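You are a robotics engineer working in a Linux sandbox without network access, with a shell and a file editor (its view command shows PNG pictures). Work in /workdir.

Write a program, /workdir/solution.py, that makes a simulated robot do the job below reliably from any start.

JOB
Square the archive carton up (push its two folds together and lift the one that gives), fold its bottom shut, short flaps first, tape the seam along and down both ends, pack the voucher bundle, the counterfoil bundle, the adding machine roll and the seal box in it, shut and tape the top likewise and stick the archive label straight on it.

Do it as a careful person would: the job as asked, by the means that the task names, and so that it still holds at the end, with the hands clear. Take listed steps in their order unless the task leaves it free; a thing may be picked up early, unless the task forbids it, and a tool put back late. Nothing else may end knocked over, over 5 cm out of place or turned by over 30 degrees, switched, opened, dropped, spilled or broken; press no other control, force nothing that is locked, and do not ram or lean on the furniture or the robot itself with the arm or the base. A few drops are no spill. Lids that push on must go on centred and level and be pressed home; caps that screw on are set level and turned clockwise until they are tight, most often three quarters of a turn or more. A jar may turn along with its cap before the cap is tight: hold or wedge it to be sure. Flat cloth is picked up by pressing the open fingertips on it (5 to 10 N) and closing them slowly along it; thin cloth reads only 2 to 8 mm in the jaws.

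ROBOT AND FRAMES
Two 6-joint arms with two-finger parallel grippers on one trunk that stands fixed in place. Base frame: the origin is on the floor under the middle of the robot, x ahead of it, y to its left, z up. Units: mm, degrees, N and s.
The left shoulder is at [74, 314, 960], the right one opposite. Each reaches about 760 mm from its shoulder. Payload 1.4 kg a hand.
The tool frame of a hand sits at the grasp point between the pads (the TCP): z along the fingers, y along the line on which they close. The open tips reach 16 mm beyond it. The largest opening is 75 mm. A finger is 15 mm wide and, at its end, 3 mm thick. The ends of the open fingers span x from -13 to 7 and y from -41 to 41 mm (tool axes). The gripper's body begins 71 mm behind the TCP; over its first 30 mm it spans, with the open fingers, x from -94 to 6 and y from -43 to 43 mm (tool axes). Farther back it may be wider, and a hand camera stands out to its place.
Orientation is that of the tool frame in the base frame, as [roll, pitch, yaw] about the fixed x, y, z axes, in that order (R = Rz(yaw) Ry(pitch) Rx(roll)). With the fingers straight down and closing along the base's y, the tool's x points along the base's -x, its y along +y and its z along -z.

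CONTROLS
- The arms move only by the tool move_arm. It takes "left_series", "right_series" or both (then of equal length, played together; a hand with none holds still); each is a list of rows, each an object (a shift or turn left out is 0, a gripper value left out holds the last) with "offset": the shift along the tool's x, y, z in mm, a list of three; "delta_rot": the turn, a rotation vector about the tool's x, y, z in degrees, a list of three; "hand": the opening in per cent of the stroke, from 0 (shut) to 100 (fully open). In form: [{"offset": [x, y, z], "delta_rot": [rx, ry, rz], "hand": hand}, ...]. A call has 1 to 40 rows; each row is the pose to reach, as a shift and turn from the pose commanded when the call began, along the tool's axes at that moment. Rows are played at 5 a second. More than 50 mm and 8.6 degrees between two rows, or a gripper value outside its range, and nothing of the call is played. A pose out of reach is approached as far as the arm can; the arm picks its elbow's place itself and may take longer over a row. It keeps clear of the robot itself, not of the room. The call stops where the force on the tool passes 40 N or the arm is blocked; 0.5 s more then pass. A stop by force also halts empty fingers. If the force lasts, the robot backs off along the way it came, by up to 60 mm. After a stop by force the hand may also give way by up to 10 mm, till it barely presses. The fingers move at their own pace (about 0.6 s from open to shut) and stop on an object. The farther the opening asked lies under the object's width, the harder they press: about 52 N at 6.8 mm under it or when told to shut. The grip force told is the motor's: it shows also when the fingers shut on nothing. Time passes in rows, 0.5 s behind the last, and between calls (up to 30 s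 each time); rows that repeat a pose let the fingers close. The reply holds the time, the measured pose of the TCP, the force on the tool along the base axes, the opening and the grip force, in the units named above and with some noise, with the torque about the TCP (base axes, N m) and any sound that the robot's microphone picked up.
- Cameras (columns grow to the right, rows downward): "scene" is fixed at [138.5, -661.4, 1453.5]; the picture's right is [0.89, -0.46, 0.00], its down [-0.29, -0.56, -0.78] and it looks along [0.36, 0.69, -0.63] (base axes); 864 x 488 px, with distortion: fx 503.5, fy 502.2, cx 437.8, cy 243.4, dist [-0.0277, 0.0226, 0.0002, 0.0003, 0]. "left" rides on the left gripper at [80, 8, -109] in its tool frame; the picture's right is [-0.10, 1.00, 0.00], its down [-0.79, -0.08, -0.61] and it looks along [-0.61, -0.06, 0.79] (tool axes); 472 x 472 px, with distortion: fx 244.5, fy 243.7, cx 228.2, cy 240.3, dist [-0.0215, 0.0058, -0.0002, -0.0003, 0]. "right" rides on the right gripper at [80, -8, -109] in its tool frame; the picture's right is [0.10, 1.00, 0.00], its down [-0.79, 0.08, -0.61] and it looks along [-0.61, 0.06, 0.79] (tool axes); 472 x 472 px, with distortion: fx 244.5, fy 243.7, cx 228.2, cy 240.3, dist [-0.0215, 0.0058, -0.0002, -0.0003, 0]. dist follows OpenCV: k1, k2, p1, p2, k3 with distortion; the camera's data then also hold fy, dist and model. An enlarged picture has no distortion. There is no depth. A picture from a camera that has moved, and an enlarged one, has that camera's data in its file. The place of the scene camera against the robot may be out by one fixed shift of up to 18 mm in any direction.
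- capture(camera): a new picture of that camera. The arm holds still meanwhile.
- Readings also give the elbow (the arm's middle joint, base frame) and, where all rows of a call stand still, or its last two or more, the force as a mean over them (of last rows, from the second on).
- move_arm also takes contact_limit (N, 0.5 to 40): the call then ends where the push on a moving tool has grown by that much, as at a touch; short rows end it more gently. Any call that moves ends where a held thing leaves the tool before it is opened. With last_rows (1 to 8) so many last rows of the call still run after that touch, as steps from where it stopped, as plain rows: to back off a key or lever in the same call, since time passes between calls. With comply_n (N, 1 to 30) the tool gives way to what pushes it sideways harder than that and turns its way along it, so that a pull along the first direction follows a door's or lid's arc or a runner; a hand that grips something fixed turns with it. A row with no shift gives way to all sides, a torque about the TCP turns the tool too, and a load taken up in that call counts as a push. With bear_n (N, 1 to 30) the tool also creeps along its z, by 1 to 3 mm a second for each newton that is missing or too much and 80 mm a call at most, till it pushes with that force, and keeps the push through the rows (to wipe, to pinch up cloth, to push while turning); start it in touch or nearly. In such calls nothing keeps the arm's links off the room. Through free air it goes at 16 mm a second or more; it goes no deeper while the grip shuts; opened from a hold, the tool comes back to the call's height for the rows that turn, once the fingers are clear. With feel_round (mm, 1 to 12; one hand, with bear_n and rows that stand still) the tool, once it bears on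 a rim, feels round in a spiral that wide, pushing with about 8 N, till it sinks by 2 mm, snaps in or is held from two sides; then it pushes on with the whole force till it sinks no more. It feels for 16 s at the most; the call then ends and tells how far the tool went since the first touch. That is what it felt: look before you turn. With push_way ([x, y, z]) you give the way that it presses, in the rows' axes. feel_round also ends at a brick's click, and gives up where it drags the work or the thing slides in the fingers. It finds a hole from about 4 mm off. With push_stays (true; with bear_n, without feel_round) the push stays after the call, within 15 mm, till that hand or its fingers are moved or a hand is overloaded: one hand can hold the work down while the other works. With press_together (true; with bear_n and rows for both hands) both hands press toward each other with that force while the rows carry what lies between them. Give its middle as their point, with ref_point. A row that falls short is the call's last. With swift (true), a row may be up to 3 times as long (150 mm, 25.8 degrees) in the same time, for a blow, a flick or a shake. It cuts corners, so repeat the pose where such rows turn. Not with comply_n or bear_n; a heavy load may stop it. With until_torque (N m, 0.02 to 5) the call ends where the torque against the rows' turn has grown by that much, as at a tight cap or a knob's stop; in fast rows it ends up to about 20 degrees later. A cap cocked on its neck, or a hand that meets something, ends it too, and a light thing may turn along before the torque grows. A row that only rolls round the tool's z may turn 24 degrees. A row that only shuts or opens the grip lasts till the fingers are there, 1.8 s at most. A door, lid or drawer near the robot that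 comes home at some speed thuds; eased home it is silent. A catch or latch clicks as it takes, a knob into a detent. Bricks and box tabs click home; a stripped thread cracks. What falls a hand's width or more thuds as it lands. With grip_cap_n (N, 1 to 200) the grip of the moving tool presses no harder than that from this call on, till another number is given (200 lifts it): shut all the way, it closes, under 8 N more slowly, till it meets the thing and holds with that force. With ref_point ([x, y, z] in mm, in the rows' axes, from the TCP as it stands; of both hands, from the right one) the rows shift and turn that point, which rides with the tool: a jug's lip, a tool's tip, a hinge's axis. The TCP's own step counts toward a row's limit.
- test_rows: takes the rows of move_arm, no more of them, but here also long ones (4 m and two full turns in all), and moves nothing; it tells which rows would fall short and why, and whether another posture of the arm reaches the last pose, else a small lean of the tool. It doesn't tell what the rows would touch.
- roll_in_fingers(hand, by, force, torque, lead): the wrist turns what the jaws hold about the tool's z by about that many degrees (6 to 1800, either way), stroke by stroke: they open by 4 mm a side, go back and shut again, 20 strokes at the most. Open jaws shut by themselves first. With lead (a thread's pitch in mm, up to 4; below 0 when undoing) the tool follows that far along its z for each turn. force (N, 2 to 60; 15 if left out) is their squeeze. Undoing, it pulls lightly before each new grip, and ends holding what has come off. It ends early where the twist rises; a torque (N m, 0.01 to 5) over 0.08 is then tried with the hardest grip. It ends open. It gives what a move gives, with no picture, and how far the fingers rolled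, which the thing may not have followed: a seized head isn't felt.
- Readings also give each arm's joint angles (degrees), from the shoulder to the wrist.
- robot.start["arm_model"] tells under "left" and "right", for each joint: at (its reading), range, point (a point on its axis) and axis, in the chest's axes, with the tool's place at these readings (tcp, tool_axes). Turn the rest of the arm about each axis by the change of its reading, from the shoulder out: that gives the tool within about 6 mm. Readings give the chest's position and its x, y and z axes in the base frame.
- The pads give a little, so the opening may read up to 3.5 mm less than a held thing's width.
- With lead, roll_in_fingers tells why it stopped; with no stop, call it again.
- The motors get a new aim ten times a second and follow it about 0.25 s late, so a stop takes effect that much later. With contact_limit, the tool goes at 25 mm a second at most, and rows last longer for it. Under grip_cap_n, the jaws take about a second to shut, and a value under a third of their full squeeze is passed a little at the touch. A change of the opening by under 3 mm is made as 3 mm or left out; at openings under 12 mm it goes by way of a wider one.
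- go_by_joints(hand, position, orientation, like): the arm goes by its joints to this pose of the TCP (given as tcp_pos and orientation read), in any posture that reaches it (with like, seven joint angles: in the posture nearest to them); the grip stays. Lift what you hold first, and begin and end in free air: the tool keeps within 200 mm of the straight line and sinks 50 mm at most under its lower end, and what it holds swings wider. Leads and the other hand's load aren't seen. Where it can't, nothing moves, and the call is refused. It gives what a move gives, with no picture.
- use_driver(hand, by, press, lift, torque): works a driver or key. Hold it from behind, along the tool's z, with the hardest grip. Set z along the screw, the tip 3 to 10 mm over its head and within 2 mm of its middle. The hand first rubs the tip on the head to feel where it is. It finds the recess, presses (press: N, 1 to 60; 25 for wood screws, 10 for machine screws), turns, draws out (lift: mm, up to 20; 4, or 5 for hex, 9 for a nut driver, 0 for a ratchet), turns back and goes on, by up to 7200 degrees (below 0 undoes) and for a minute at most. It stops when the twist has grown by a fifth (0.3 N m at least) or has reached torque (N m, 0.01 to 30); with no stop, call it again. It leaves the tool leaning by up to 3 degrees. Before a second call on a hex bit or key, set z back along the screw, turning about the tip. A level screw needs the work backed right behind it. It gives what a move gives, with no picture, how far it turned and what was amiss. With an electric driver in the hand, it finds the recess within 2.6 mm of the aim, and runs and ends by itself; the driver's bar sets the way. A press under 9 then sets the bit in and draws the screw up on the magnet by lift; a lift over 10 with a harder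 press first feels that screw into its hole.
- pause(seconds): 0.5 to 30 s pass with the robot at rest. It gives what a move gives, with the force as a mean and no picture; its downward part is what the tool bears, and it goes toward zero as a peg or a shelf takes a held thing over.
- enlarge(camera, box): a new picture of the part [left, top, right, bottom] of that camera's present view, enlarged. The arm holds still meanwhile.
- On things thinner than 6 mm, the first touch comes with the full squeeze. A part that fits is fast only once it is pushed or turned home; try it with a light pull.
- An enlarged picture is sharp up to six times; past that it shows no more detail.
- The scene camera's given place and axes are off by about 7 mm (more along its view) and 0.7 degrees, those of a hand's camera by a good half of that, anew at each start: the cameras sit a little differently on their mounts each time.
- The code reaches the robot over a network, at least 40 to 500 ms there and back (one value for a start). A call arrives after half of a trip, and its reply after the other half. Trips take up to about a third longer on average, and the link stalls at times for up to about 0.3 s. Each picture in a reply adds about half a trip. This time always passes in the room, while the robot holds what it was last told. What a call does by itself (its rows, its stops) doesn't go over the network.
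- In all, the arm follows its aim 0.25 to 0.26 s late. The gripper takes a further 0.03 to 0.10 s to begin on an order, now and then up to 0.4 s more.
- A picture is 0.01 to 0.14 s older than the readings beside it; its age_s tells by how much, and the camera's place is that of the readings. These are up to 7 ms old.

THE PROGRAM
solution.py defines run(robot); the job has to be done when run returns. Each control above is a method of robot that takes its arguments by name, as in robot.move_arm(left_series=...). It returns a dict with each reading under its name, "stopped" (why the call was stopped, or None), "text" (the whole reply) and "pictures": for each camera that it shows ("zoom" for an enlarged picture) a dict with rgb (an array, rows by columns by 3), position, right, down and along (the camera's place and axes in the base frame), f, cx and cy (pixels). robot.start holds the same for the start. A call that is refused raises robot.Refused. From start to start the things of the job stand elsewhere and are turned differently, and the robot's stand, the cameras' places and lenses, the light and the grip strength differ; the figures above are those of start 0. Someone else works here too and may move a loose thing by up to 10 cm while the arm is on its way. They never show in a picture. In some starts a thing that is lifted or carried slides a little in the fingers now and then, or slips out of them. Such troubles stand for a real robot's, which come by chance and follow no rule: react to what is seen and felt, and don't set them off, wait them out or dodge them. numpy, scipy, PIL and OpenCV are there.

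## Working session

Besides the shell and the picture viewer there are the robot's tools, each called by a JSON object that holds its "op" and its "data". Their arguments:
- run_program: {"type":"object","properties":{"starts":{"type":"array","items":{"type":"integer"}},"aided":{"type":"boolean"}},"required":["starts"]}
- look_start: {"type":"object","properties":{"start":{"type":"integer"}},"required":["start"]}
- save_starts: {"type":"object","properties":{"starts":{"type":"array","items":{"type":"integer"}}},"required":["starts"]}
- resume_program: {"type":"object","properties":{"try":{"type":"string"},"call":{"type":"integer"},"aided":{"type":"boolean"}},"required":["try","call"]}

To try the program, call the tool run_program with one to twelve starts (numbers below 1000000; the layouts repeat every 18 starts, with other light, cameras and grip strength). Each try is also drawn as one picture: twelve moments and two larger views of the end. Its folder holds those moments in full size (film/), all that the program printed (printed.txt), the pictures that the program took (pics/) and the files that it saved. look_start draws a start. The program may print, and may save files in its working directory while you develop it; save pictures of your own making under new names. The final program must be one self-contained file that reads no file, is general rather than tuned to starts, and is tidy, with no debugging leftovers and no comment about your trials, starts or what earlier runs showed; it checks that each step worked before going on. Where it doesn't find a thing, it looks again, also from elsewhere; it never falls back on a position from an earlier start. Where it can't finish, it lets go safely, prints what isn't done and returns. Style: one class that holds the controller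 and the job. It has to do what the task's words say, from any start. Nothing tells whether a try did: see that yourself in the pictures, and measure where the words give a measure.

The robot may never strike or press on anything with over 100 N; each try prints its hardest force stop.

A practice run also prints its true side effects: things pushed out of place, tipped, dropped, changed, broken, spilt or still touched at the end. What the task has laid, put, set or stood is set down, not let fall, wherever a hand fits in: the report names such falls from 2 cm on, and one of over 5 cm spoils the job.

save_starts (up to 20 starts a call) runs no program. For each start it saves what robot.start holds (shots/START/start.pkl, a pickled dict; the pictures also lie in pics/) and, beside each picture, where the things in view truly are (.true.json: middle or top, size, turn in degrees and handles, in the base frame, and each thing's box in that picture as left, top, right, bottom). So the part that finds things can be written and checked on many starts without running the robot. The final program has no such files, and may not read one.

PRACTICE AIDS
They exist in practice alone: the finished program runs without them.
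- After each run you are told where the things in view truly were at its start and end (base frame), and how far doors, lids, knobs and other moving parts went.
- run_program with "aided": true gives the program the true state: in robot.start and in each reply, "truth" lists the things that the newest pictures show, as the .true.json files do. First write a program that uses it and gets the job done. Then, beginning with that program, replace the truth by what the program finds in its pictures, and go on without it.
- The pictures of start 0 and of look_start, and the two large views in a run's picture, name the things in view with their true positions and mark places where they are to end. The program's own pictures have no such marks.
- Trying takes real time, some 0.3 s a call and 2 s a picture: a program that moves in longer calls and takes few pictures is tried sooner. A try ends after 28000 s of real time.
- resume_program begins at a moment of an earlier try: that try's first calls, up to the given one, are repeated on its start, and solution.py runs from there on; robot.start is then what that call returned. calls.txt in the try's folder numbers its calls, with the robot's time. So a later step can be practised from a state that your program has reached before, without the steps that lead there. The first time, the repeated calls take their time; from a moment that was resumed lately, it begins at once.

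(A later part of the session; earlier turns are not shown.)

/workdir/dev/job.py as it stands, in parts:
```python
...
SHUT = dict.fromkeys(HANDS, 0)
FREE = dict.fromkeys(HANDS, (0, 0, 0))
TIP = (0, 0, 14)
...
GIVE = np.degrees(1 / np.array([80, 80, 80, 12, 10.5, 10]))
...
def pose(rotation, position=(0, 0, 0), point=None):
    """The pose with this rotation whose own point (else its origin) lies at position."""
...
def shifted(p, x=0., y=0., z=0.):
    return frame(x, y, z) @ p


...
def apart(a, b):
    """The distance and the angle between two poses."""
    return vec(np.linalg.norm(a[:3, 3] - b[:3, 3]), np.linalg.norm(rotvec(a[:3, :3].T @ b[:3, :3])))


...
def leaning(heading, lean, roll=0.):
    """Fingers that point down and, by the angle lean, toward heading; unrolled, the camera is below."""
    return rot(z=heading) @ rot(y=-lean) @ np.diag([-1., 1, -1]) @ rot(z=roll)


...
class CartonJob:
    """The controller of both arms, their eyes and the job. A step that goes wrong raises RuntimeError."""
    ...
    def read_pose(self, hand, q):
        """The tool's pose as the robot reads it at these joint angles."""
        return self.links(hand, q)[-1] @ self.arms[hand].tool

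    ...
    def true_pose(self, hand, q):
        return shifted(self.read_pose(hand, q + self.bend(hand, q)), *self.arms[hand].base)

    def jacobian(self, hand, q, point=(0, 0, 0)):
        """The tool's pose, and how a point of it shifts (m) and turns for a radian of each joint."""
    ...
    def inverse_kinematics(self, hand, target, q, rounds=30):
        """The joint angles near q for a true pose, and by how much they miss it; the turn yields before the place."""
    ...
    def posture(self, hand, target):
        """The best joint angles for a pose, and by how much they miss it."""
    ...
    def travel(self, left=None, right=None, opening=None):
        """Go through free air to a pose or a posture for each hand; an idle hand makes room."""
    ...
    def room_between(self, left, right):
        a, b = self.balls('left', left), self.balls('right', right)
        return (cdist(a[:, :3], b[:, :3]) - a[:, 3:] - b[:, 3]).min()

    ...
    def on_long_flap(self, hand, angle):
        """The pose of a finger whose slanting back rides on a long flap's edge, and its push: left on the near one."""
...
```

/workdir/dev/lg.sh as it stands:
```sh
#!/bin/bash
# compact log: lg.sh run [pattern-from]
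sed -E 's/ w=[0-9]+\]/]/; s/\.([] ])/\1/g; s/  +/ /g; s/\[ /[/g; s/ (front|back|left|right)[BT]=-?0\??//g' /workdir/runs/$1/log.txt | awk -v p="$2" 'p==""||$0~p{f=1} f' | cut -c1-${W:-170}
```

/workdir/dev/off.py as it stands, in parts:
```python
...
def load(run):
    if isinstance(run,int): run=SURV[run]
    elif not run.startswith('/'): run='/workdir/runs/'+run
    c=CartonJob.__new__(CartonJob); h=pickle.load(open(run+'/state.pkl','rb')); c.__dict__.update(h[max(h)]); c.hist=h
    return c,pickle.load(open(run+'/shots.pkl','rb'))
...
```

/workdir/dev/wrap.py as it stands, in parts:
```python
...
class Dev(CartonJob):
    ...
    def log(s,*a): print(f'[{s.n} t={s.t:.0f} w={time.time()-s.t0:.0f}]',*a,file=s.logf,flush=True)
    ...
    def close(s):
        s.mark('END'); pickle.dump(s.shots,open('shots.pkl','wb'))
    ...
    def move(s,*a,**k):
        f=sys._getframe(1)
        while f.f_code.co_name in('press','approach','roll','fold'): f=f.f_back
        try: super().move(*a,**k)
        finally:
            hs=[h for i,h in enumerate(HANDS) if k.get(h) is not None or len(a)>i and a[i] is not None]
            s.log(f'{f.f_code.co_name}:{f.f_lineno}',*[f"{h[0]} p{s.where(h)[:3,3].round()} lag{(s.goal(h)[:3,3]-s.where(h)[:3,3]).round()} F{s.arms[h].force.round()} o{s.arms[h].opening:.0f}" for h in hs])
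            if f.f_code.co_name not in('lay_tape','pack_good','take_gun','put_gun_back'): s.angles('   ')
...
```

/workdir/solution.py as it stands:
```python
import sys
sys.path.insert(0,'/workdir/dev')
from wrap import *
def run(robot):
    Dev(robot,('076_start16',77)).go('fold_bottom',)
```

View /workdir/sheet.png

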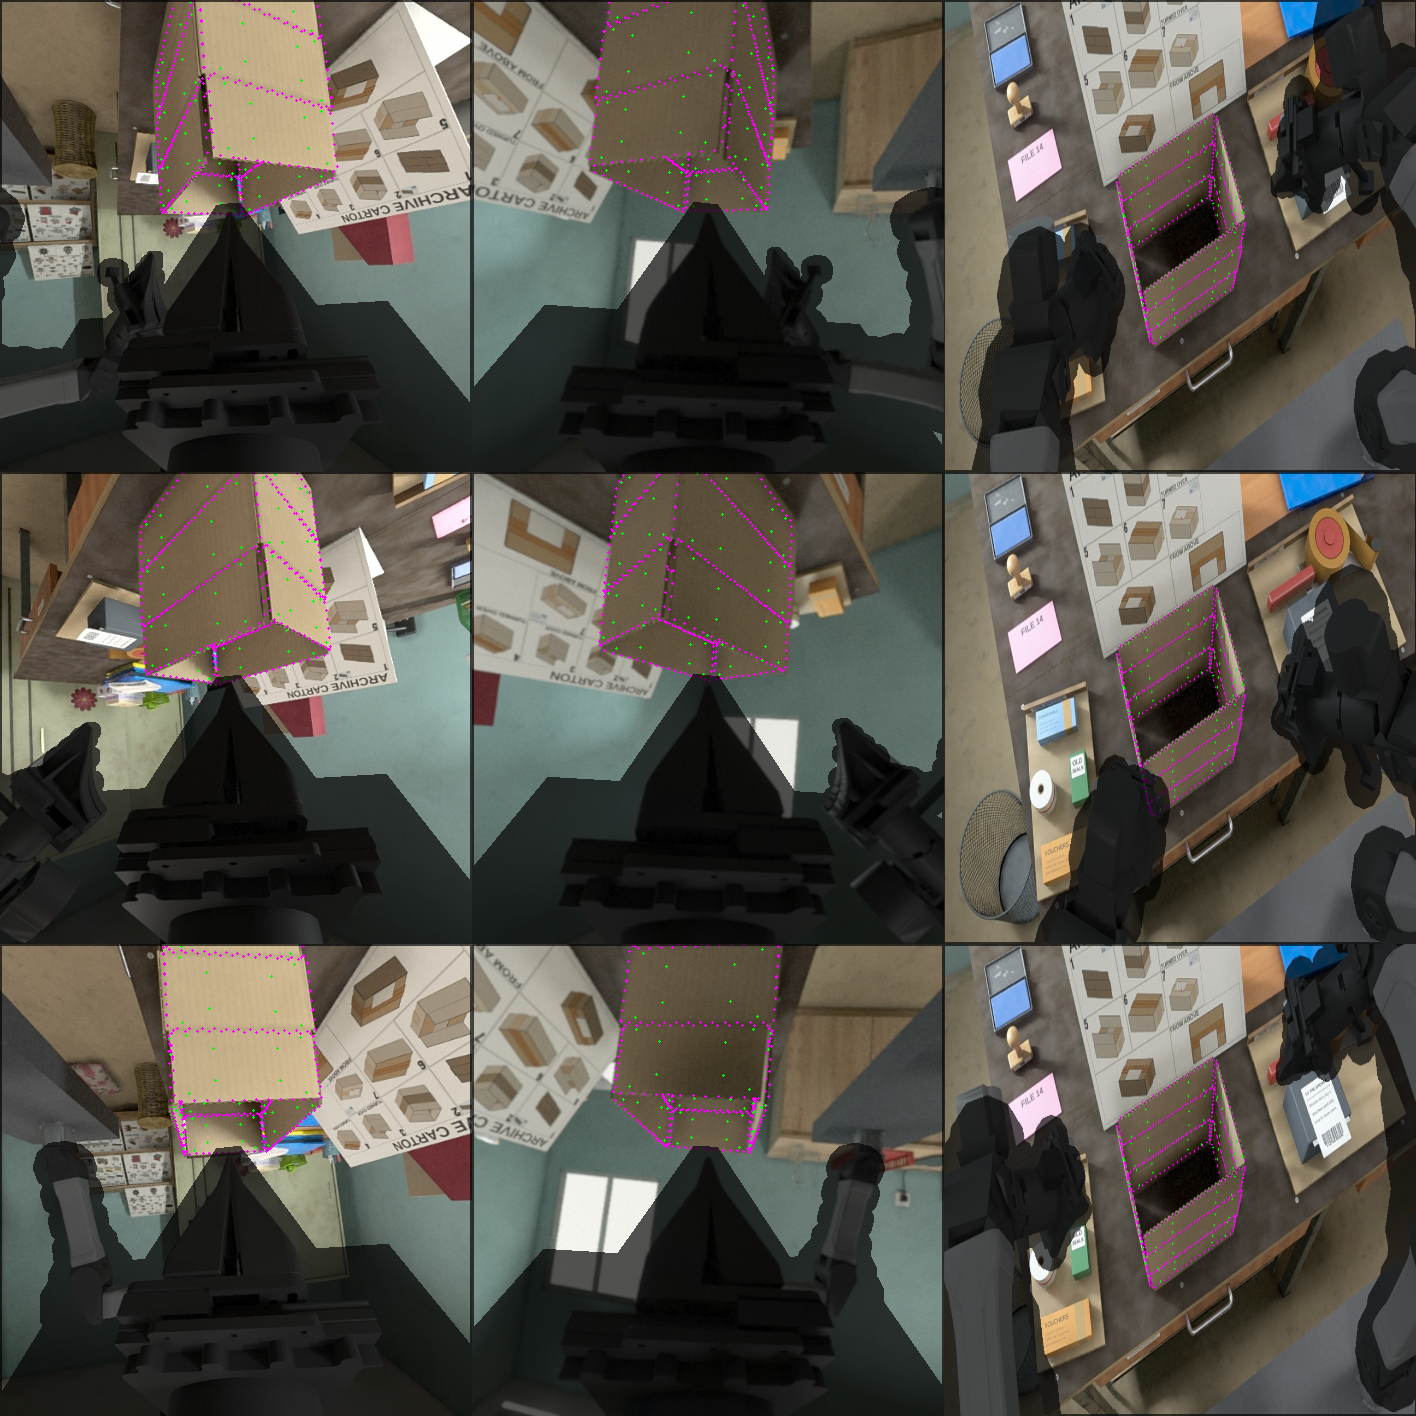

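{"op": "resume_program", "data": {"try": "076_start16", "call": 77, "aided": true}}

```text
start 16: the program ran to its end; ended at 197 s after 21 calls; force stops 0; side effects: archive carton back bottom is still touched; archive carton front bottom is still touched; picture: runs/077_start16/film.png
truly, at the start (base frame, mm): archive carton middle [480.0, -10.0, 752.0], turned -90.0 degrees; voucher bundle middle [394.0, 282.0, 776.0], turned -99.0 degrees; archive carton inside top [440.0, -10.0, 828.0], turned -90.0 degrees; counterfoil bundle middle [590.0, 251.0, 774.0], turned -99.0 degrees; adding machine roll middle [499.0, 310.0, 781.0], turned -99.0 degrees; seal box middle [485.0, 223.0, 777.0], turned -99.0 degrees; archive label middle [413.0, -400.0, 837.0], turned -90.0 degrees; label feeder middle [439.0, -400.0, 799.0], turned -90.0 degrees; tape board middle [495.0, -470.0, 764.0], turned -90.0 degrees; red tape gun middle [559.0, -472.0, 791.0], turned -90.0 degrees; archive carton right bottom flap middle [400.0, -195.0, 754.0], turned to -0.0 degrees (shut 90.0, open 0.0); archive carton back bottom flap middle [396.0, -160.0, 761.0], turned to 0.0 degrees (shut 90.0, open 0.0); goods board middle [495.0, 266.0, 764.0], turned -99.0 degrees; archive carton back wall middle [480.0, -160.0, 761.0], turned to 178.0 degrees (shut 90.0, open 0.0)
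truly, at the end (base frame, mm): archive carton middle [368.0, -29.0, 871.0], turned -90.0 degrees; voucher bundle middle [394.0, 282.0, 776.0], turned -99.0 degrees; archive carton inside top [445.0, -29.0, 911.0], turned -90.0 degrees; counterfoil bundle middle [590.0, 251.0, 774.0], turned -99.0 degrees; adding machine roll middle [499.0, 310.0, 781.0], turned -99.0 degrees; archive label middle [413.0, -400.0, 837.0], turned -90.0 degrees; archive carton front bottom flap middle [405.0, -29.0, 929.0], turned to 71.7 degrees (shut 90.0, open 0.0); archive carton back bottom flap middle [487.0, -32.0, 932.0], turned to 67.7 degrees (shut 90.0, open 0.0); archive carton right bottom flap middle [446.0, -104.0, 912.0], turned to 91.3 degrees (shut 90.0, open 0.0); archive carton back wall middle [522.0, -32.0, 871.0], turned to 91.4 degrees (shut 90.0, open 0.0); archive carton left bottom flap middle [444.0, 43.0, 912.0], turned to 92.5 degrees (shut 90.0, open 0.0); archive carton right wall middle [446.0, -142.0, 871.0], turned to 88.6 degrees (shut 90.0, open 0.0); archive carton left wall middle [445.0, 81.0, 871.0], turned to 88.6 degrees (shut 90.0, open 0.0); archive carton front top flap middle [369.0, -29.0, 788.0], turned to 0.8 degrees (shut 90.0, open 0.0); archive carton back top flap middle [522.0, -32.0, 788.0], turned to 0.7 degrees (shut 90.0, open 0.0); archive carton right top flap middle [445.0, -142.0, 792.0], turned to -0.0 degrees (shut 90.0, open 0.0)
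truly, parts that move: archive carton right bottom flap turns from 90 (shut) to 0 (open) degrees: -0 at the start, -0 to 161.5 on the way, 91.3 at the end; archive carton back bottom flap turns from 90 (shut) to 0 (open) degrees: 0 at the start, -7.3 to 67.7 on the way, 67.7 at the end; archive carton back wall turns from 90 (shut) to 0 (open) degrees: 178 at the start, 45 to 178 on the way, 91.4 at the end; archive carton back top flap turns from 90 (shut) to 0 (open) degrees: 0 at the start, 0 to 1.7 on the way, 0.7 at the end; archive carton left bottom flap turns from 90 (shut) to 0 (open) degrees: 0 at the start, 0 to 163.3 on the way, 92.5 at the end; archive carton left wall turns from 90 (shut) to 0 (open) degrees: 2 at the start, 2 to 135 on the way, 88.6 at the end; archive carton front bottom flap turns from 90 (shut) to 0 (open) degrees: 0 at the start, 0 to 71.7 on the way, 71.7 at the end; archive carton left top flap turns from 90 (shut) to 0 (open) degrees: 0 at the start, 0 to 0 on the way, -0 at the end
FAIL in fold_bottom RuntimeError('stopped in row 2 (right hand): the arm was blocked; the commanded pose is now the measured one')
```

```bash
cd /workdir; bash dev/lg.sh 077_start16 | head -60; cat runs/041_start16/solution.py; cut -c1-200 runs/041_start16/log.txt | head -40; cat runs/068_start16/solution.py
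```

```text
[77 t=155] MARK fold_bottom
[79 t=162] fold_short_flaps:1107 l p[439 96 981] lag[-1 -4 1] F[-2 1 -1] o0 r p[436 -157 982] lag[-0 4 -0] F[3 -0 1] o0
[79 t=162] carton [367.0, -29.0, 871.0] -90.0 90 79 backB=1 backW=90 frontT=1 leftB=2 leftW=89 rightB=2 rightW=89?
[80 t=164] fold_short_flaps:1108 l p[437 74 981] lag[1 -2 -1] F[1 4 1] o0 r p[436 -134 981] lag[-0 0 -2] F[-2 -4 0] o0
[80 t=164] carton [367.0, -29.0, 871.0] -90.0 90 80 backB=1 backW=90 frontT=1 leftB=21 leftW=89 rightB=22 rightW=89?
[81 t=165] fold_short_flaps:1108 l p[435 50 962] lag[3 0 5] F[-1 4 2] o0 r p[435 -109 964] lag[1 -3 3] F[0 -4 2] o0
[81 t=165] carton [367.0, -29.0, 871.0] -90.0 90 81 backB=1 backW=90 frontT=1 leftB=50 leftW=89 rightB=49 rightW=89?
[82 t=167] fold_short_flaps:1108 l p[435 38 941] lag[3 -4 6] F[0 2 4] o0 r p[435 -98 944] lag[1 1 3] F[0 -1 4] o0
[82 t=167] carton [367.0, -29.0, 871.0] -90.0 90 82 backB=1 backW=90 frontT=1 leftB=79 leftW=89 rightB=76 rightW=89?
[83 t=168] fold_short_flaps:1108 l p[432 34 917] lag[5 -6 10] F[0 -2 3] o0 r p[434 -95 919] lag[2 6 8] F[-1 -0 3] o0
[83 t=168] carton [367.0, -29.0, 871.0] -90.0 90 83 backB=1 backW=90 frontT=1 leftB=107 leftW=89 rightB=104 rightW=89?
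[84 t=170] fold_short_flaps:1109 l p[436 35 897] lag[1 -3 2] F[-3 1 2] o0 r p[436 -96 897] lag[0 2 2] F[-1 1 2] o0
[84 t=170] carton [367.0, -29.0, 871.0] -90.0 90 84 backB=1 backW=90 frontT=1 leftB=125 leftW=89 rightB=123 rightW=89?
[85 t=171] fold_short_flaps:1109 l p[438 47 882] lag[-0 -4 2] F[-1 -1 2] o0 r p[436 -107 882] lag[-0 3 2] F[-4 2 2] o0
[85 t=171] carton [367.0, -29.0, 871.0] -90.0 90 85 backB=1 backW=90 frontT=1 leftB=145 leftW=89 rightB=143 rightW=89?
[86 t=175] fold_short_flaps:1110 l p[437 62 872] lag[1 -5 3] F[-1 -2 0] o0 r p[435 -122 874] lag[0 3 1] F[-1 2 1] o0
[86 t=175] carton [367.0, -29.0, 871.0] -90.0 90 86 backB=1 backW=90 frontT=1 leftB=163 leftW=89 rightB=161 rightW=89?
[87 t=178] fold_short_flaps:1111 l p[437 94 1013] lag[1 -0 2] F[-3 0 -2] o0 r p[436 -155 1009] lag[-1 0 5] F[2 1 1] o0
[87 t=178] carton [367.0, -29.0, 871.0] -90.0 90 87 backB=1 backW=90 frontT=1 leftB=92 leftW=89 rightB=91 rightW=89?
[91 t=180] score 0.43 0 from guess [3.4 0.7]
[91 t=180] FOUND carton 0 [436.3 -29.2 871.3] 0.0 err [-6.7 -0.2] 0.0 age 0
[91 t=180] carton [367.0, -29.0, 871.0] -90.0 90 91 backB=1 backW=90 frontT=1 leftB=92 leftW=89 rightB=91 rightW=89
[93 t=189] plough:1129 l p[333 -32 993] lag[1 -0 -6] F[-0 0 1] o0 r p[535 -37 988] lag[-6 1 -6] F[2 0 1] o0
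[93 t=189] carton [367.0, -29.0, 871.0] -90.0 90 93 backB=1 backW=90 frontT=1 leftB=92 leftW=89 rightB=91 rightW=89
[94 t=190] plough:1132 l p[353 -32 988] lag[1 -1 -4] F[-6 2 4] o0 r p[514 -36 987] lag[-5 0 -7] F[5 0 4] o0
[94 t=190] carton [367.0, -29.0, 871.0] -90.0 90 94 backB=14 backW=90 frontB=14 frontT=1 leftB=92 leftW=89 rightB=91 rightW=89
[95 t=192] plough:1132 l p[375 -32 979] lag[-0 -1 -4] F[-3 2 4] o0 r p[497 -36 980] lag[-8 0 -9] F[1 -2 5] o0
[95 t=192] carton [367.0, -29.0, 871.0] -90.0 90 95 backB=29 backW=90 frontB=32 frontT=1 leftB=92 leftW=89 rightB=91 rightW=89
[96 t=193] plough:1132 l p[395 -32 961] lag[-3 -1 -1] F[-3 0 4] o0 r p[470 -37 955] lag[1 1 0] F[1 -1 5] o0
[96 t=193] carton [369.0, -29.0, 871.0] -90.0 90 96 backB=57 backT=1 backW=90 frontB=52 leftB=92 leftW=89 rightB=91 rightW=89
[97 t=195] plough:1132 l p[400 -31 951] lag[2 4 -7] F[-4 0 7] o0 r p[468 -38 949] lag[-5 -4 -8] F[3 0 7] o0
[97 t=195] carton [369.0, -29.0, 871.0] -90.0 90 97 backB=62 backT=1 backW=90 frontB=61 leftB=92 leftW=89 rightB=91 rightW=89
[98 t=196] move_arm STOP ['stopped in row 2 (right hand): the arm was blocked; the commanded pose is now the measured one']
[98 t=196] plough:1132 l p[402 -34 945] lag[0 0 0] F[-0 0 2] o0 r p[469 -39 946] lag[0 0 0] F[1 1 2] o0
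[98 t=196] carton [368.0, -29.0, 871.0] -90.0 90 98 backB=67 backW=91 frontB=71 leftB=92 leftW=88 rightB=91 rightW=88
[98 t=196] FAIL Traceback (most recent call last):
 File "/workdir/dev/wrap.py", line 64, in go
 s.mark(f.__name__); f(); done.append(f.__name__)
 ~^^
 File "/workdir/dev/job.py", line 1143, in fold_bottom
 self.plough(HANDS, (0, 15, 32, 50, 70, 90))
 ~~~~~~~~~~~^^^^^^^^^^^^^^^^^^^^^^^^^^^^^^^^
 File "/workdir/dev/job.py", line 1132, in plough
 self.move(**{hand: [self.on_long_flap(hand, a)[0] for a in ((first + last) / 2, last)] for hand in hands},
 ~~~~~~~~~^^^^^^^^^^^^^^^^^^^^^^^^^^^^^^^^^^^^^^^^^^^^^^^^^^^^^^^^^^^^^^^^^^^^^^^^^^^^^^^^^^^^^^^^^^^^^^^^^
 speed=50, push={hand: self.on_long_flap(hand, last)[1] for hand in hands})
 ^^^^^^^^^^^^^^^^^^^^^^^^^^^^^^^^^^^^^^^^^^^^^^^^^^^^^^^^^^^^^^^^^^^^^^^^^^
 File "/workdir/dev/wrap.py", line 55, in move
 try: super().move(*a,**k)
 ~~~~~~~~~~~~^^^^^^^^
 File "/workdir/dev/job.py", line 496, in move
 self.play(self.plan(ways, speed, spin, least), **options)
 ~~~~~~~~~^^^^^^^^^^^^^^^^^^^^^^^^^^^^^^^^^^^^^^^^^^^^^^^^
 File "/workdir/dev/job.py", line 525, in play
 raise RuntimeError(stopped)
RuntimeError: stopped in row 2 (right hand): the arm was blocked; the commanded pose is now the measured one

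[98 t=196] MARK END
import sys
sys.path.insert(0,'/workdir/dev')
from steps import *
RES=('034_start16',45)
def run(robot):
    c=Ctl(robot,RES)
    try:
        C=V(421,-21,0); N={'left':-1,'right':1}
        c.move(**both(lambda h:shift(c.goal[h],(0,SG[h]*80,60))))
        c.box('carton',C+V(0,0,871),(156,230,243))
        def L(h,a):
            b=np.radians(min(a,50)); k=max(0,a-50)/40; p=V(76*np.sin(b),76*np.cos(b))-(V(26,15) if h=='left' else V(22,18)); p=p+(V(52,2)-p)*k
            P=C+V(N[h]*(76-p[0]),SG[h]*(2-11*(1-k)),917+p[1]); M=pinch('right',V(0,0,0),35,50)
            return tip(P,(0,-.766,-.643),(-1,0,0),(0,0,14)) if h=='left' else tip(P,M[:3,2],M[:3,0],(0,0,14))
        F=lambda h,a:V(-N[h]*np.interp(a,[0,20,50,90],[2,3,3,0]),0,-np.interp(a,[0,20,50,90],[2,3.5,4,8]))
        c.go(**both(lambda h:shift(L(h,0),(N[h]*10,0,22))),hand={'left':0,'right':0})
        del c.boxes['carton']
        c.move(**both(lambda h:L(h,0)),speed=60,push=both(lambda h:F(h,0))); c.status(0); c.angles()
        last=0
        for a in (15,32,50,70,90):
            c.move(**both(lambda h:[L(h,x) for x in np.linspace(last,a,3)[1:]]),speed=50,push=both(lambda h:F(h,a))); last=a; c.status(a); c.angles()
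        c.call('pause',seconds=3)
        c.move(**both(lambda h:[L(h,x) for x in (70,50,35)]+[shift(L(h,35),(0,SG[h]*60,40))]),speed=100,push=False); c.angles('free')
        c.zoom(C+V(0,0,900),230,'free')
    finally: c.close()
[48 t=173] 0 l p [324.7 -20.3 992. ] lag [-5.7  1.  -5. ] 2.0 F [-3.2  2.2  2.7] op 0.0 q [ 34   8 110  23  53  44]
[48 t=173] 0 r p [513.6 -22.2 988.4] lag [ 0.2 -0.5 -6. ] 0.7 F [-0.1 -2.1  4. ] op 0.0 q [ 26  20  98  10  59 -62]
[48 t=173]  carton [344.0, -23.0, 871.0] -88.0 90 48 backB=0 backT=1 backW=91 frontB=3 frontT=0 leftB=91 leftT=0 leftW=88 rightB=89 rightT=0 rightW=88
[49 t=174] 15 l p [339.7 -18.2 989.7] lag [-1.  -1.1 -5.3] 1.0 F [-6.9  2.7  4.3] op 0.0 q [ 32  12 106  26  51  42]
[49 t=174] 15 r p [499.  -22.9 987.5] lag [-4.8  0.2 -7.7] 1.7 F [ 3.  -0.4  4.9] op 0.0 q [ 27  16 104   7  60 -61]
[49 t=174]  carton [344.0, -23.0, 871.0] -88.0 90 49 backB=11 backT=1 backW=91 frontB=14 frontT=0 leftB=91 leftT=0 leftW=88 rightB=89 rightT=0 rightW=88
[50 t=176] 32 l p [362.  -17.9 979.6] lag [-2.7 -1.4 -4.1] 1.0 F [-4.4  1.1  3.9] op 0.0 q [ 30  17 102  26  50  40]
[50 t=176] 32 r p [485.6 -23.2 984.3] lag [-12.1   0.5 -13.4] 3.6 F [ 4.4 -1.6  7.5] op 0.0 q [ 28  13 110   2  62 -60]
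[50 t=176]  carton [344.0, -24.0, 871.0] -88.0 90 50 backB=21 backT=1 backW=91 frontB=33 frontT=0 leftB=91 leftT=0 leftW=88 rightB=89 rightT=0 rightW=88
[51 t=178] 50 l p [383.5 -17.5 961.4] lag [-6.3 -1.8 -1.6] 1.8 F [-1.5  1.1  4.2] op 0.0 q [ 29  21 100  24  50  39]
[51 t=178] 50 r p [465.  -23.9 971.8] lag [ -9.4   1.2 -16.6] 3.4 F [ 2.  -3.2  8.1] op 0.0 q [ 29  11 116  -3  63 -59]
[51 t=178]  carton [346.0, -24.0, 871.0] -88.0 90 51 backB=40 backT=2 backW=91 frontB=52 frontT=-1 leftB=91 leftT=0 leftW=88 rightB=89 rightT=0 rightW=88
[52 t=179] 70 l p [386.8 -16.1 952.1] lag [ 0.3  2.3 -8.1] 1.5 F [-1.5 -0.4  5.8] op 0.0 q [28 23 99 23 48 37]
[52 t=179] 70 r p [452.  -24.8 950. ] lag [-4.2 -3.5 -9.2] 1.9 F [ 0.6 -0.2  7.9] op 0.0 q [ 30  11 120  -6  62 -59]
[52 t=179]  carton [346.0, -24.0, 871.0] -88.0 90 52 backB=61 backT=2 backW=91 frontB=61 frontT=0 leftB=91 leftT=0 leftW=88 rightB=89 rightT=0 rightW=88
[53 t=180] 90 l p [389.5 -14.4 928.9] lag [ 7.5  6.1 -0.9] 1.8 F [-3.  -1.1  6.2] op 0.0 q [28 27 99 22 47 36]
[53 t=180] 90 r p [442.5 -30.5 927.7] lag [-2.7 -3.2 -1.3] 1.3 F [2.  2.1 5.3] op 0.0 q [ 30  11 125 -10  62 -59]
[53 t=180]  carton [343.0, -24.0, 871.0] -88.0 90 53 backB=88 backT=0 backW=92 frontB=90 frontT=1 leftB=91 leftT=0 leftW=87 rightB=89 rightT=0 rightW=87
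[55 t=186] free carton [341.0, -27.0, 871.0] -89.0 90 55 backB=50 backT=0 backW=92 frontB=51 frontT=1 leftB=91 leftT=0 leftW=87 rightB=90 rightT=0 rightW=87
[56 t=186] END
import sys
sys.path.insert(0,'/workdir/dev')
from steps import *
RES=('067_start16',181)
def run(robot):
    c=Ctl(robot,RES)
    try:
        C=V(407,-10,0)
        c.boxes.pop('goods',0)
        topfold(c,C)
    finally: c.close()
```

View /workdir/runs/077_start16/film.png

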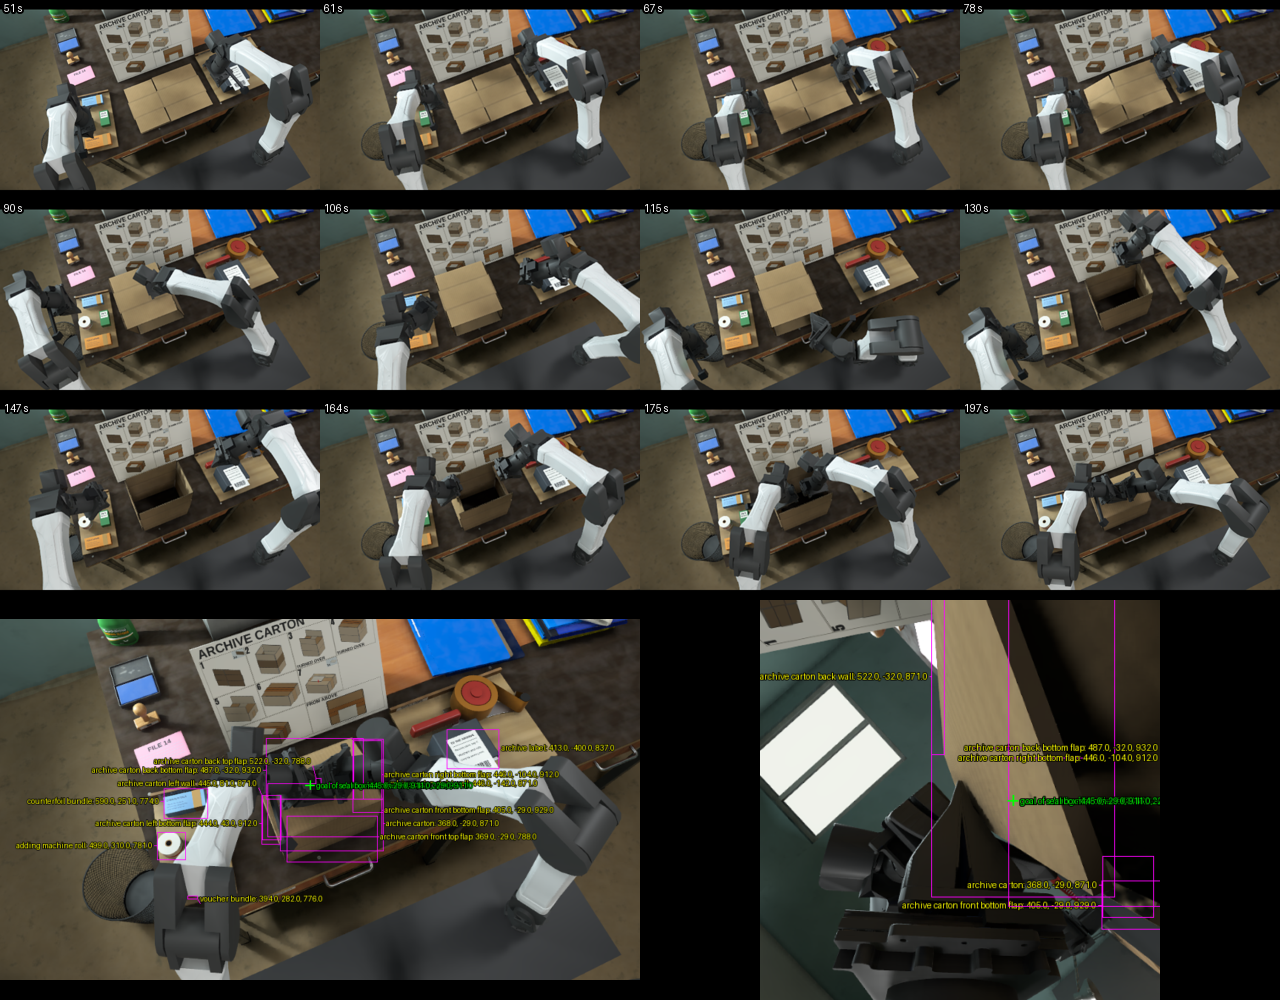

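```bash
cd /workdir; grep -B2 -A2 "blocked" runs/0[0-6]*/log.txt | grep -v "carton \[" | grep -v "raise\|File\|Error\|^--" | cut -c1-210 | head -50; cat > /tmp/v.py <<'E'
import sys; sys.path.insert(0,'/workdir/dev')
from off import *
c,shots=load('077_start16'); p=c.places['carton']
print('now',c.room_between(c.arms['left'].q,c.arms['right'].q),c.arms['left'].q,c.arms['right'].q)
for a in (50,70,80,90):
    q={};qc={}
    for h in HANDS:
        P,F=c.on_long_flap(h,a); q[h]=c.posture(h,P)[0]; qc[h]=q[h]+GIVE*(F@c.jacobian(h,q[h],c.arms[h].contact)[1][:3])
        print(a,h,q[h],c.true_pose(h,qc[h])[:3,3]-P[:3,3])
    print(a,c.room_between(**q),c.room_between(**qc))
E
python3 /tmp/v.py
```

```text
runs/011_start16/log.txt-[14 t=26] 90 r p [ 537.8 -200.1  952.4] lag [-60.4  93.5 -46.5] 24.4 F [  1.9 -17.3   9.5] op 0.0 q [ 16  22  90  40 118  95]
runs/011_start16/log.txt:[16 t=30] move_arm STOP ['stopped in row 10 (right hand): the arm was blocked (hand on something outside); the commanded pose is now the measured one']
runs/011_start16/log.txt-[16 t=30] 110 r p [ 592.  -120.8 1027.4] lag [0. 0. 0.] 0.0 F [-1.6 -0.5 -1.2] op 0.0 q [ 24  23  85  24 122 105]
runs/027_start16/log.txt:[24 t=56] move_arm STOP ['the right wrist leant on something, up to 14 N', 'stopped in row 2 (right hand): the arm was blocked; the commanded pose is now the measured one']
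runs/027_start16/log.txt-[25 t=58] move_arm  ['the right wrist leant on something, up to 16 N']
runs/027_start16/log.txt-[25 t=58]  l p [488.5  65.6 843.2] lag [ 3.8  4.8 -5.7] 1.3 F [-1.1  7.8  2.9] op 37.4 q [  9  61 112 -78  27  92]
runs/033_start16/log.txt-[47 t=107] 55 r p [483.  -40.6 986.6] lag [-36.5  -8.4 -22.9] 9.1 F [14.5  7.3  5.8] op 0.0 q [ 29  15  99  20  70 -54]
runs/033_start16/log.txt:[48 t=109] move_arm STOP ['stopped in row 5 (right hand): the arm was blocked (hand on something outside); the commanded pose is now the measured one']
runs/033_start16/log.txt-[48 t=109] 90 l p [370.7  33.5 966.1] lag [0. 0. 0.] 0.0 F [-1.6 -0.3 -0.9] op 44.5 q [ 33  15  94  48  58 -52]
runs/033_start16/log.txt-[48 t=109] 90 r p [484.  -50.5 988.5] lag [0. 0. 0.] 0.0 F [ 0.8 -0.6  1.9] op 0.0 q [ 28  10 109   8  69 -60]
runs/035_start16/log.txt-[50 t=175] 55 r p [483.2 -42.7 986.4] lag [-35.8  -7.3 -22.7] 9.1 F [15.9  5.7  6.3] op 0.0 q [ 29  15  99  21  70 -54]
runs/035_start16/log.txt:[51 t=177] move_arm STOP ['stopped in row 5 (right hand): the arm was blocked (hand on something outside); the commanded pose is now the measured one']
runs/035_start16/log.txt-[51 t=177] 90 l p [375.6  33.4 963. ] lag [0. 0. 0.] 0.0 F [0.3 0.6 0.1] op 44.5 q [ 33  16  94  47  59 -52]
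runs/035_start16/log.txt-[51 t=177] 90 r p [462.3 -52.7 949.5] lag [0. 0. 0.] 0.0 F [0.5 0.6 1.4] op 0.0 q [ 28  12 110  13  67 -59]
runs/037_start16/log.txt-[42 t=90] 45 r p [517.5 -46.5 985.4] lag [-53.9  16.4 -17.2] 13.3 F [13.6 -2.4  5.3] op 0.0 q [20 26 84 26 68 39]
runs/037_start16/log.txt:[43 t=92] move_arm STOP ['stopped in row 3 (right hand): the arm was blocked (hand on something outside); the commanded pose is now the measured one']
runs/037_start16/log.txt-[43 t=92] 70 l p [356.1 -20.5 966. ] lag [0. 0. 0.] 0.0 F [ 0.3 -0.2  0.9] op 0.0 q [ 42   2 120   8  86  50]
runs/037_start16/log.txt-[43 t=92] 70 r p [537.2 -50.1 991.5] lag [0. 0. 0.] 0.0 F [-0.9  0.6  0.4] op 0.0 q [20 24 91 12 72 40]
runs/037_start16/log.txt:[44 t=96] move_arm STOP ['stopped in row 13 (right hand): the arm was blocked (hand on something outside); the commanded pose is now the measured one']
runs/037_start16/log.txt-[44 t=96] 88 l p [370.9 -26.2 965.8] lag [0. 0. 0.] 0.0 F [-1.7  0.5  0.7] op 0.0 q [ 42   3 122   0  86  49]
runs/037_start16/log.txt-[44 t=96] 88 r p [547.2 -50.7 992.5] lag [0. 0. 0.] 0.0 F [-1.4 -1.3  0.6] op 0.0 q [20 24 94  5 73 40]
runs/054_start16/log.txt-[97 t=266] (125, -48, 36) roller [18.5 99.3 -3.4] u [  3.7 -38.4 -42.4] box [-0.9  5.7  0. ] 49.0
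runs/054_start16/log.txt-[97 t=266] NEAR right carton -16
runs/054_start16/log.txt:[98 t=268] move_arm STOP ['stopped in row 4 (right hand): the arm was blocked; the commanded pose is now the measured one']
runs/054_start16/log.txt-[98 t=268] (126, -47, 28) roller [27.9 89.6 14.6] u [  6.4 -30.9 -47.8] box [-0.9  5.7  0. ] 49.0
runs/054_start16/log.txt-[99 t=268] NEAR right carton -21
runs/056_start16/log.txt-[98 t=267] move_arm  ['heard: rip']
runs/056_start16/log.txt-[98 t=267] (118, -46, 38) roller [ 8.3 74.2  4. ] u [  1.2 -39.7 -41.3] box [ 0. -2.] 60.0
runs/056_start16/log.txt:[99 t=269] move_arm STOP ['stopped in row 4 (right hand): the arm was blocked; the commanded pose is now the measured one']
runs/056_start16/log.txt-[99 t=269] (119, -45, 30) roller [20.9 68.8 13.5] u [  4.5 -32.8 -46.8] box [ 0. -1.] 60.0
runs/056_start16/log.txt-[101 t=272] move_arm  ['heard: snap']
runs/066_start16/log.txt-[204 t=510] 50 r p [463.4 -15.9 907.3] lag [-26.8   2.2 -26.1] 7.6 F [ 8.4 -2.3  7.2] op 0.0 q [ 32  18 126 -24  67 -58]
runs/066_start16/log.txt:[205 t=512] move_arm STOP ['stopped in row 2 (right hand): the arm was blocked (hand on something outside); the commanded pose is now the measured one']
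runs/066_start16/log.txt-[205 t=512] 70 r p [472.5 -16.5 921.7] lag [0. 0. 0.] 0.0 F [ 0.8 -1.2  1.9] op 0.0 q [ 32  18 129 -33  68 -60]
runs/066_start16/log.txt:[206 t=515] move_arm STOP ['stopped in row 9 (right hand): the arm was blocked (hand on something outside); the commanded pose is now the measured one']
runs/066_start16/log.txt-[206 t=515] 90 r p [465.2 -17.7 928. ] lag [0. 0. 0.] 0.0 F [-0.8 -1.   0.5] op 0.0 q [ 32  17 132 -38  68 -59]
runs/067_start16/log.txt-[197 t=482] 70 r p [438.  -34.  875.1] lag [-4.2 -1.2 -8.3] 1.8 F [1.3 0.3 7.3] op 0.0 q [ 30  18 132 -24  62 -59]
runs/067_start16/log.txt:[198 t=484] move_arm STOP ['stopped in row 2 (right hand): the arm was blocked (hand on something outside); the commanded pose is now the measured one']
runs/067_start16/log.txt-[198 t=484] 90 r p [448.8 -27.8 887.2] lag [0. 0. 0.] 0.0 F [1.3 0.  2.5] op 0.0 q [ 30  20 134 -35  63 -59]
now 13.029708019175427 [28.1 32.5 88.9 25.7 43.4 36.6] [ 26.1  14.2 121.7 -14.1  59.3 -62. ]
50 left [29.7 27.7 90.4 28.2 49.6 38.7] [ 12.7  10.  -20.5]
50 right [ 26.5  14.7 113.1   0.3  59.8 -60.9] [-29.1  -5.2 -38.1]
50 11.74655268927398 8.497503910635299
70 left [28.4 30.2 90.2 26.9 48.9 37.2] [  2.3  12.9 -31. ]
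70 right [ 26.2  14.3 117.3  -3.4  59.6 -61. ] [-30.  -12.6 -46.8]
70 16.93839468319052 19.388199486232388
80 left [27.8 31.5 90.  26.3 48.6 36.5] [ -5.   17.7 -43.7]
80 right [ 26.1  14.2 119.3  -5.2  59.5 -61.1] [-37.2 -20.4 -60.2]
80 15.666467846325553 32.468073987866745
90 left [27.2 32.8 89.6 25.8 48.3 35.7] [-13.   22.9 -55.9]
90 right [ 26.   14.2 121.3  -7.1  59.5 -61.2] [-45.  -28.3 -72.4]
90 17.968866022056986 49.35348248406699
```

```bash
cd /workdir; cat > solution.py <<'E'
import sys
sys.path.insert(0,'/workdir/dev')
from wrap import *
def run(robot):
    c=Dev(robot,('076_start16',77)); h='right'; a=c.arms[h]
    try:
      for lean,roll,inc,least in ((55,-90,1.5,2),(55,-90,5,2),(55,-90,5,8),(30,-90,5,2)):
        P=pose(leaning(0,lean,roll),(520,-230,753),TIP)
        c.travel(right=shifted(P,z=40),opening=SHUT); c.move(right=P,speed=60)
        try:
            for F in np.arange(inc,26,inc):
                CartonJob.move(c,right=P,push={h:(0,0,-F)},least=least)
                q=c.inverse_kinematics(h,a.command,a.q)[0]
                c.log('EXP',lean,F,apart(a.command,c.read_pose(h,a.q)),GIVE*(a.push@c.jacobian(h,a.goal_q,a.contact)[1][:3])+a.goal_q-a.q,a.force)
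        except RuntimeError as e: c.log('EXP',F,e)
        c.move(right=shifted(P,z=40),push=FREE,least=4)
    finally: c.close()
E
```

```text
(no output)
```

{"op": "resume_program", "data": {"try": "076_start16", "call": 77, "aided": true}}

```text
start 16: the program ran to its end; ended at 218 s after 35 calls; force stops 0; side effects: none; picture: runs/078_start16/film.png
truly, at the start (base frame, mm): archive carton middle [480.0, -10.0, 752.0], turned -90.0 degrees; voucher bundle middle [394.0, 282.0, 776.0], turned -99.0 degrees; archive carton inside top [440.0, -10.0, 828.0], turned -90.0 degrees; counterfoil bundle middle [590.0, 251.0, 774.0], turned -99.0 degrees; adding machine roll middle [499.0, 310.0, 781.0], turned -99.0 degrees; seal box middle [485.0, 223.0, 777.0], turned -99.0 degrees; archive label middle [413.0, -400.0, 837.0], turned -90.0 degrees; label feeder middle [439.0, -400.0, 799.0], turned -90.0 degrees; tape board middle [495.0, -470.0, 764.0], turned -90.0 degrees; red tape gun middle [559.0, -472.0, 791.0], turned -90.0 degrees; archive carton right bottom flap middle [400.0, -195.0, 754.0], turned to -0.0 degrees (shut 90.0, open 0.0); archive carton back bottom flap middle [396.0, -160.0, 761.0], turned to 0.0 degrees (shut 90.0, open 0.0); goods board middle [495.0, 266.0, 764.0], turned -99.0 degrees; archive carton back wall middle [480.0, -160.0, 761.0], turned to 178.0 degrees (shut 90.0, open 0.0)
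truly, at the end (base frame, mm): archive carton middle [365.0, -18.0, 871.0], turned -90.0 degrees; voucher bundle middle [394.0, 282.0, 776.0], turned -99.0 degrees; archive carton inside top [442.0, -18.0, 911.0], turned -90.0 degrees; counterfoil bundle middle [590.0, 251.0, 774.0], turned -99.0 degrees; adding machine roll middle [499.0, 310.0, 781.0], turned -99.0 degrees; seal box middle [485.0, 223.0, 777.0], turned -99.0 degrees; archive carton right top flap middle [442.0, -130.0, 792.0], turned to -0.0 degrees (shut 90.0, open 0.0); archive carton right wall middle [443.0, -130.0, 871.0], turned to 89.4 degrees (shut 90.0, open 0.0); label feeder middle [439.0, -400.0, 799.0], turned -90.0 degrees; archive carton right bottom flap middle [442.0, -130.0, 951.0], turned to -0.0 degrees (shut 90.0, open 0.0); archive carton back top flap middle [519.0, -19.0, 788.0], turned to -0.0 degrees (shut 90.0, open 0.0); archive carton back wall middle [519.0, -19.0, 871.0], turned to 90.6 degrees (shut 90.0, open 0.0); stationery drawer middle [464.0, -50.0, 637.0], slid to 0.0 (shut 0.0, open 270.0); tape board middle [495.0, -470.0, 764.0], turned -90.0 degrees; archive carton front top flap middle [366.0, -18.0, 788.0], turned to 1.3 degrees (shut 90.0, open 0.0); carton leaflet middle [745.0, -100.0, 883.0], turned -90.0 degrees
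truly, parts that move: archive carton right bottom flap turns from 90 (shut) to 0 (open) degrees: -0 at the start, -0 to -0 on the way, -0 at the end; archive carton back bottom flap turns from 90 (shut) to 0 (open) degrees: 0 at the start, 0 to 1.1 on the way, 1.1 at the end; archive carton back wall turns from 90 (shut) to 0 (open) degrees: 178 at the start, 90.5 to 178 on the way, 90.6 at the end; archive carton right wall turns from 90 (shut) to 0 (open) degrees: 89.5 at the start, 89.4 to 89.5 on the way, 89.4 at the end; archive carton right top flap turns from 90 (shut) to 0 (open) degrees: -0 at the start, -0 to -0 on the way, -0 at the end; archive carton left bottom flap turns from 90 (shut) to 0 (open) degrees: -0 at the start, -0 to -0 on the way, -0 at the end; archive carton left wall turns from 90 (shut) to 0 (open) degrees: 89.5 at the start, 89.5 to 89.5 on the way, 89.5 at the end; archive carton left top flap turns from 90 (shut) to 0 (open) degrees: -0 at the start, -0 to -0 on the way, -0 at the end
```

```bash
cd /workdir; grep "EXP\|STOP" runs/078_start16/log.txt | cut -c1-170
```

```text
[80 t=164 w=7] EXP 55 1.5 [7.9 1.4] [ 0.2  0.5 -0.   0.9 -0.2  0.3] [-1.   0.5  2.4]
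[81 t=165 w=8] EXP 55 3.0 [17.9  3.3] [-0.2  0.9  0.4  1.8 -1.3  0.3] [-1.7 -0.3  3.4]
[82 t=166 w=10] EXP 55 4.5 [28.9  5.4] [ 0.   1.3  0.6  3.5 -1.6  0.8] [ 0.3 -0.4  3.9]
[83 t=167 w=11] EXP 55 6.0 [39.8  7.5] [ 0.1  1.6  0.9  4.9 -2.   1. ] [-1.4 -0.6  4. ]
[84 t=169 w=12] EXP 55 7.5 [50.3  9.5] [-0.1  2.   1.1  6.3 -2.5  1.2] [-2.1  0.   7.5]
[85 t=170 w=13] EXP 55 9.0 [60.5 11.5] [-0.2  2.4  1.3  7.8 -3.   1.4] [-0.1  0.2  7.8]
[86 t=171 w=15] EXP 55 10.5 [71.9 13.5] [ 0.1  3.   1.5  9.2 -3.1  1.8] [ 1.4 -0.9  7.2]
[87 t=173 w=16] EXP 55 12.0 [80.5 15.2] [ 0.   3.3  1.6 10.2 -3.6  2. ] [-0.9 -0.5 10.9]
[88 t=174 w=17] EXP 55 13.5 [91.4 17.4] [-0.1  3.6  1.9 11.9 -4.1  2.3] [-1.8 -0.3 13.2]
[89 t=176 w=18] move_arm STOP ['stopped in row 2 (right hand): the arm was blocked (hand on something outside); the commanded pose is now the measured one']
[89 t=176 w=18] EXP 15.0 stopped in row 2 (right hand): the arm was blocked (hand on something outside); the commanded pose is now the measured one
[93 t=182 w=23] EXP 55 5 [30.2  5.2] [-0.3  1.9  0.2  3.2 -1.1  0.7] [-5.5  0.4 10.4]
[94 t=183 w=24] EXP 55 10 [64.7 11.7] [-0.2  3.4  0.9  7.5 -2.6  1.7] [-3.4  0.4 11.1]
[95 t=184 w=26] EXP 55 15 [98.9 18.4] [-0.4  4.6  1.5 12.4 -4.2  2.8] [-4.5 -0.2 16. ]
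[96 t=186 w=27] move_arm STOP ['stopped in row 2 (right hand): the arm was blocked (hand on something outside); the commanded pose is now the measured one']
[96 t=186 w=27] EXP 20 stopped in row 2 (right hand): the arm was blocked (hand on something outside); the commanded pose is now the measured one
[100 t=193 w=32] EXP 55 5 [30.2  4.9] [-0.3  2.1  0.4  2.4 -1.4  0.6] [-6.8  0.1 10.6]
[101 t=196 w=35] EXP 55 10 [64.7 11.8] [-0.3  3.3  0.9  7.7 -2.7  1.6] [-3.8  0.4 12. ]
[102 t=198 w=37] EXP 55 15 [99.2 18.4] [-0.3  4.7  1.5 12.3 -4.1  2.8] [-4.5  0.6 17.2]
[103 t=201 w=39] move_arm STOP ['stopped in row 8 (right hand): the arm was blocked (hand on something outside); the commanded pose is now the measured one']
[103 t=201 w=39] EXP 20 stopped in row 8 (right hand): the arm was blocked (hand on something outside); the commanded pose is now the measured one
[107 t=211 w=47] EXP 30 5 [24.9  2.3] [-0.1  1.4  2.3 -1.5 -0.7  0.6] [-4.1 -1.2  9.6]
[108 t=212 w=48] EXP 30 10 [54.2  7.5] [-0.1  3.   3.1  1.1 -2.4  1.2] [-3.6  0.1 14.8]
[109 t=213 w=49] EXP 30 15 [82.2 12.5] [-0.1  4.5  3.8  3.6 -4.2  1.8] [-3.8 -0.2 18.7]
[110 t=214 w=51] EXP 30 20 [108.4  17.7] [-0.2  6.   4.1  6.6 -6.   2.5] [-5.  -0.6 26. ]
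[111 t=216 w=52] EXP 30 25 [131.9  22.5] [-0.2  7.1  4.7  9.4 -7.7  3.1] [-2.5 -0.6 28.1]
```

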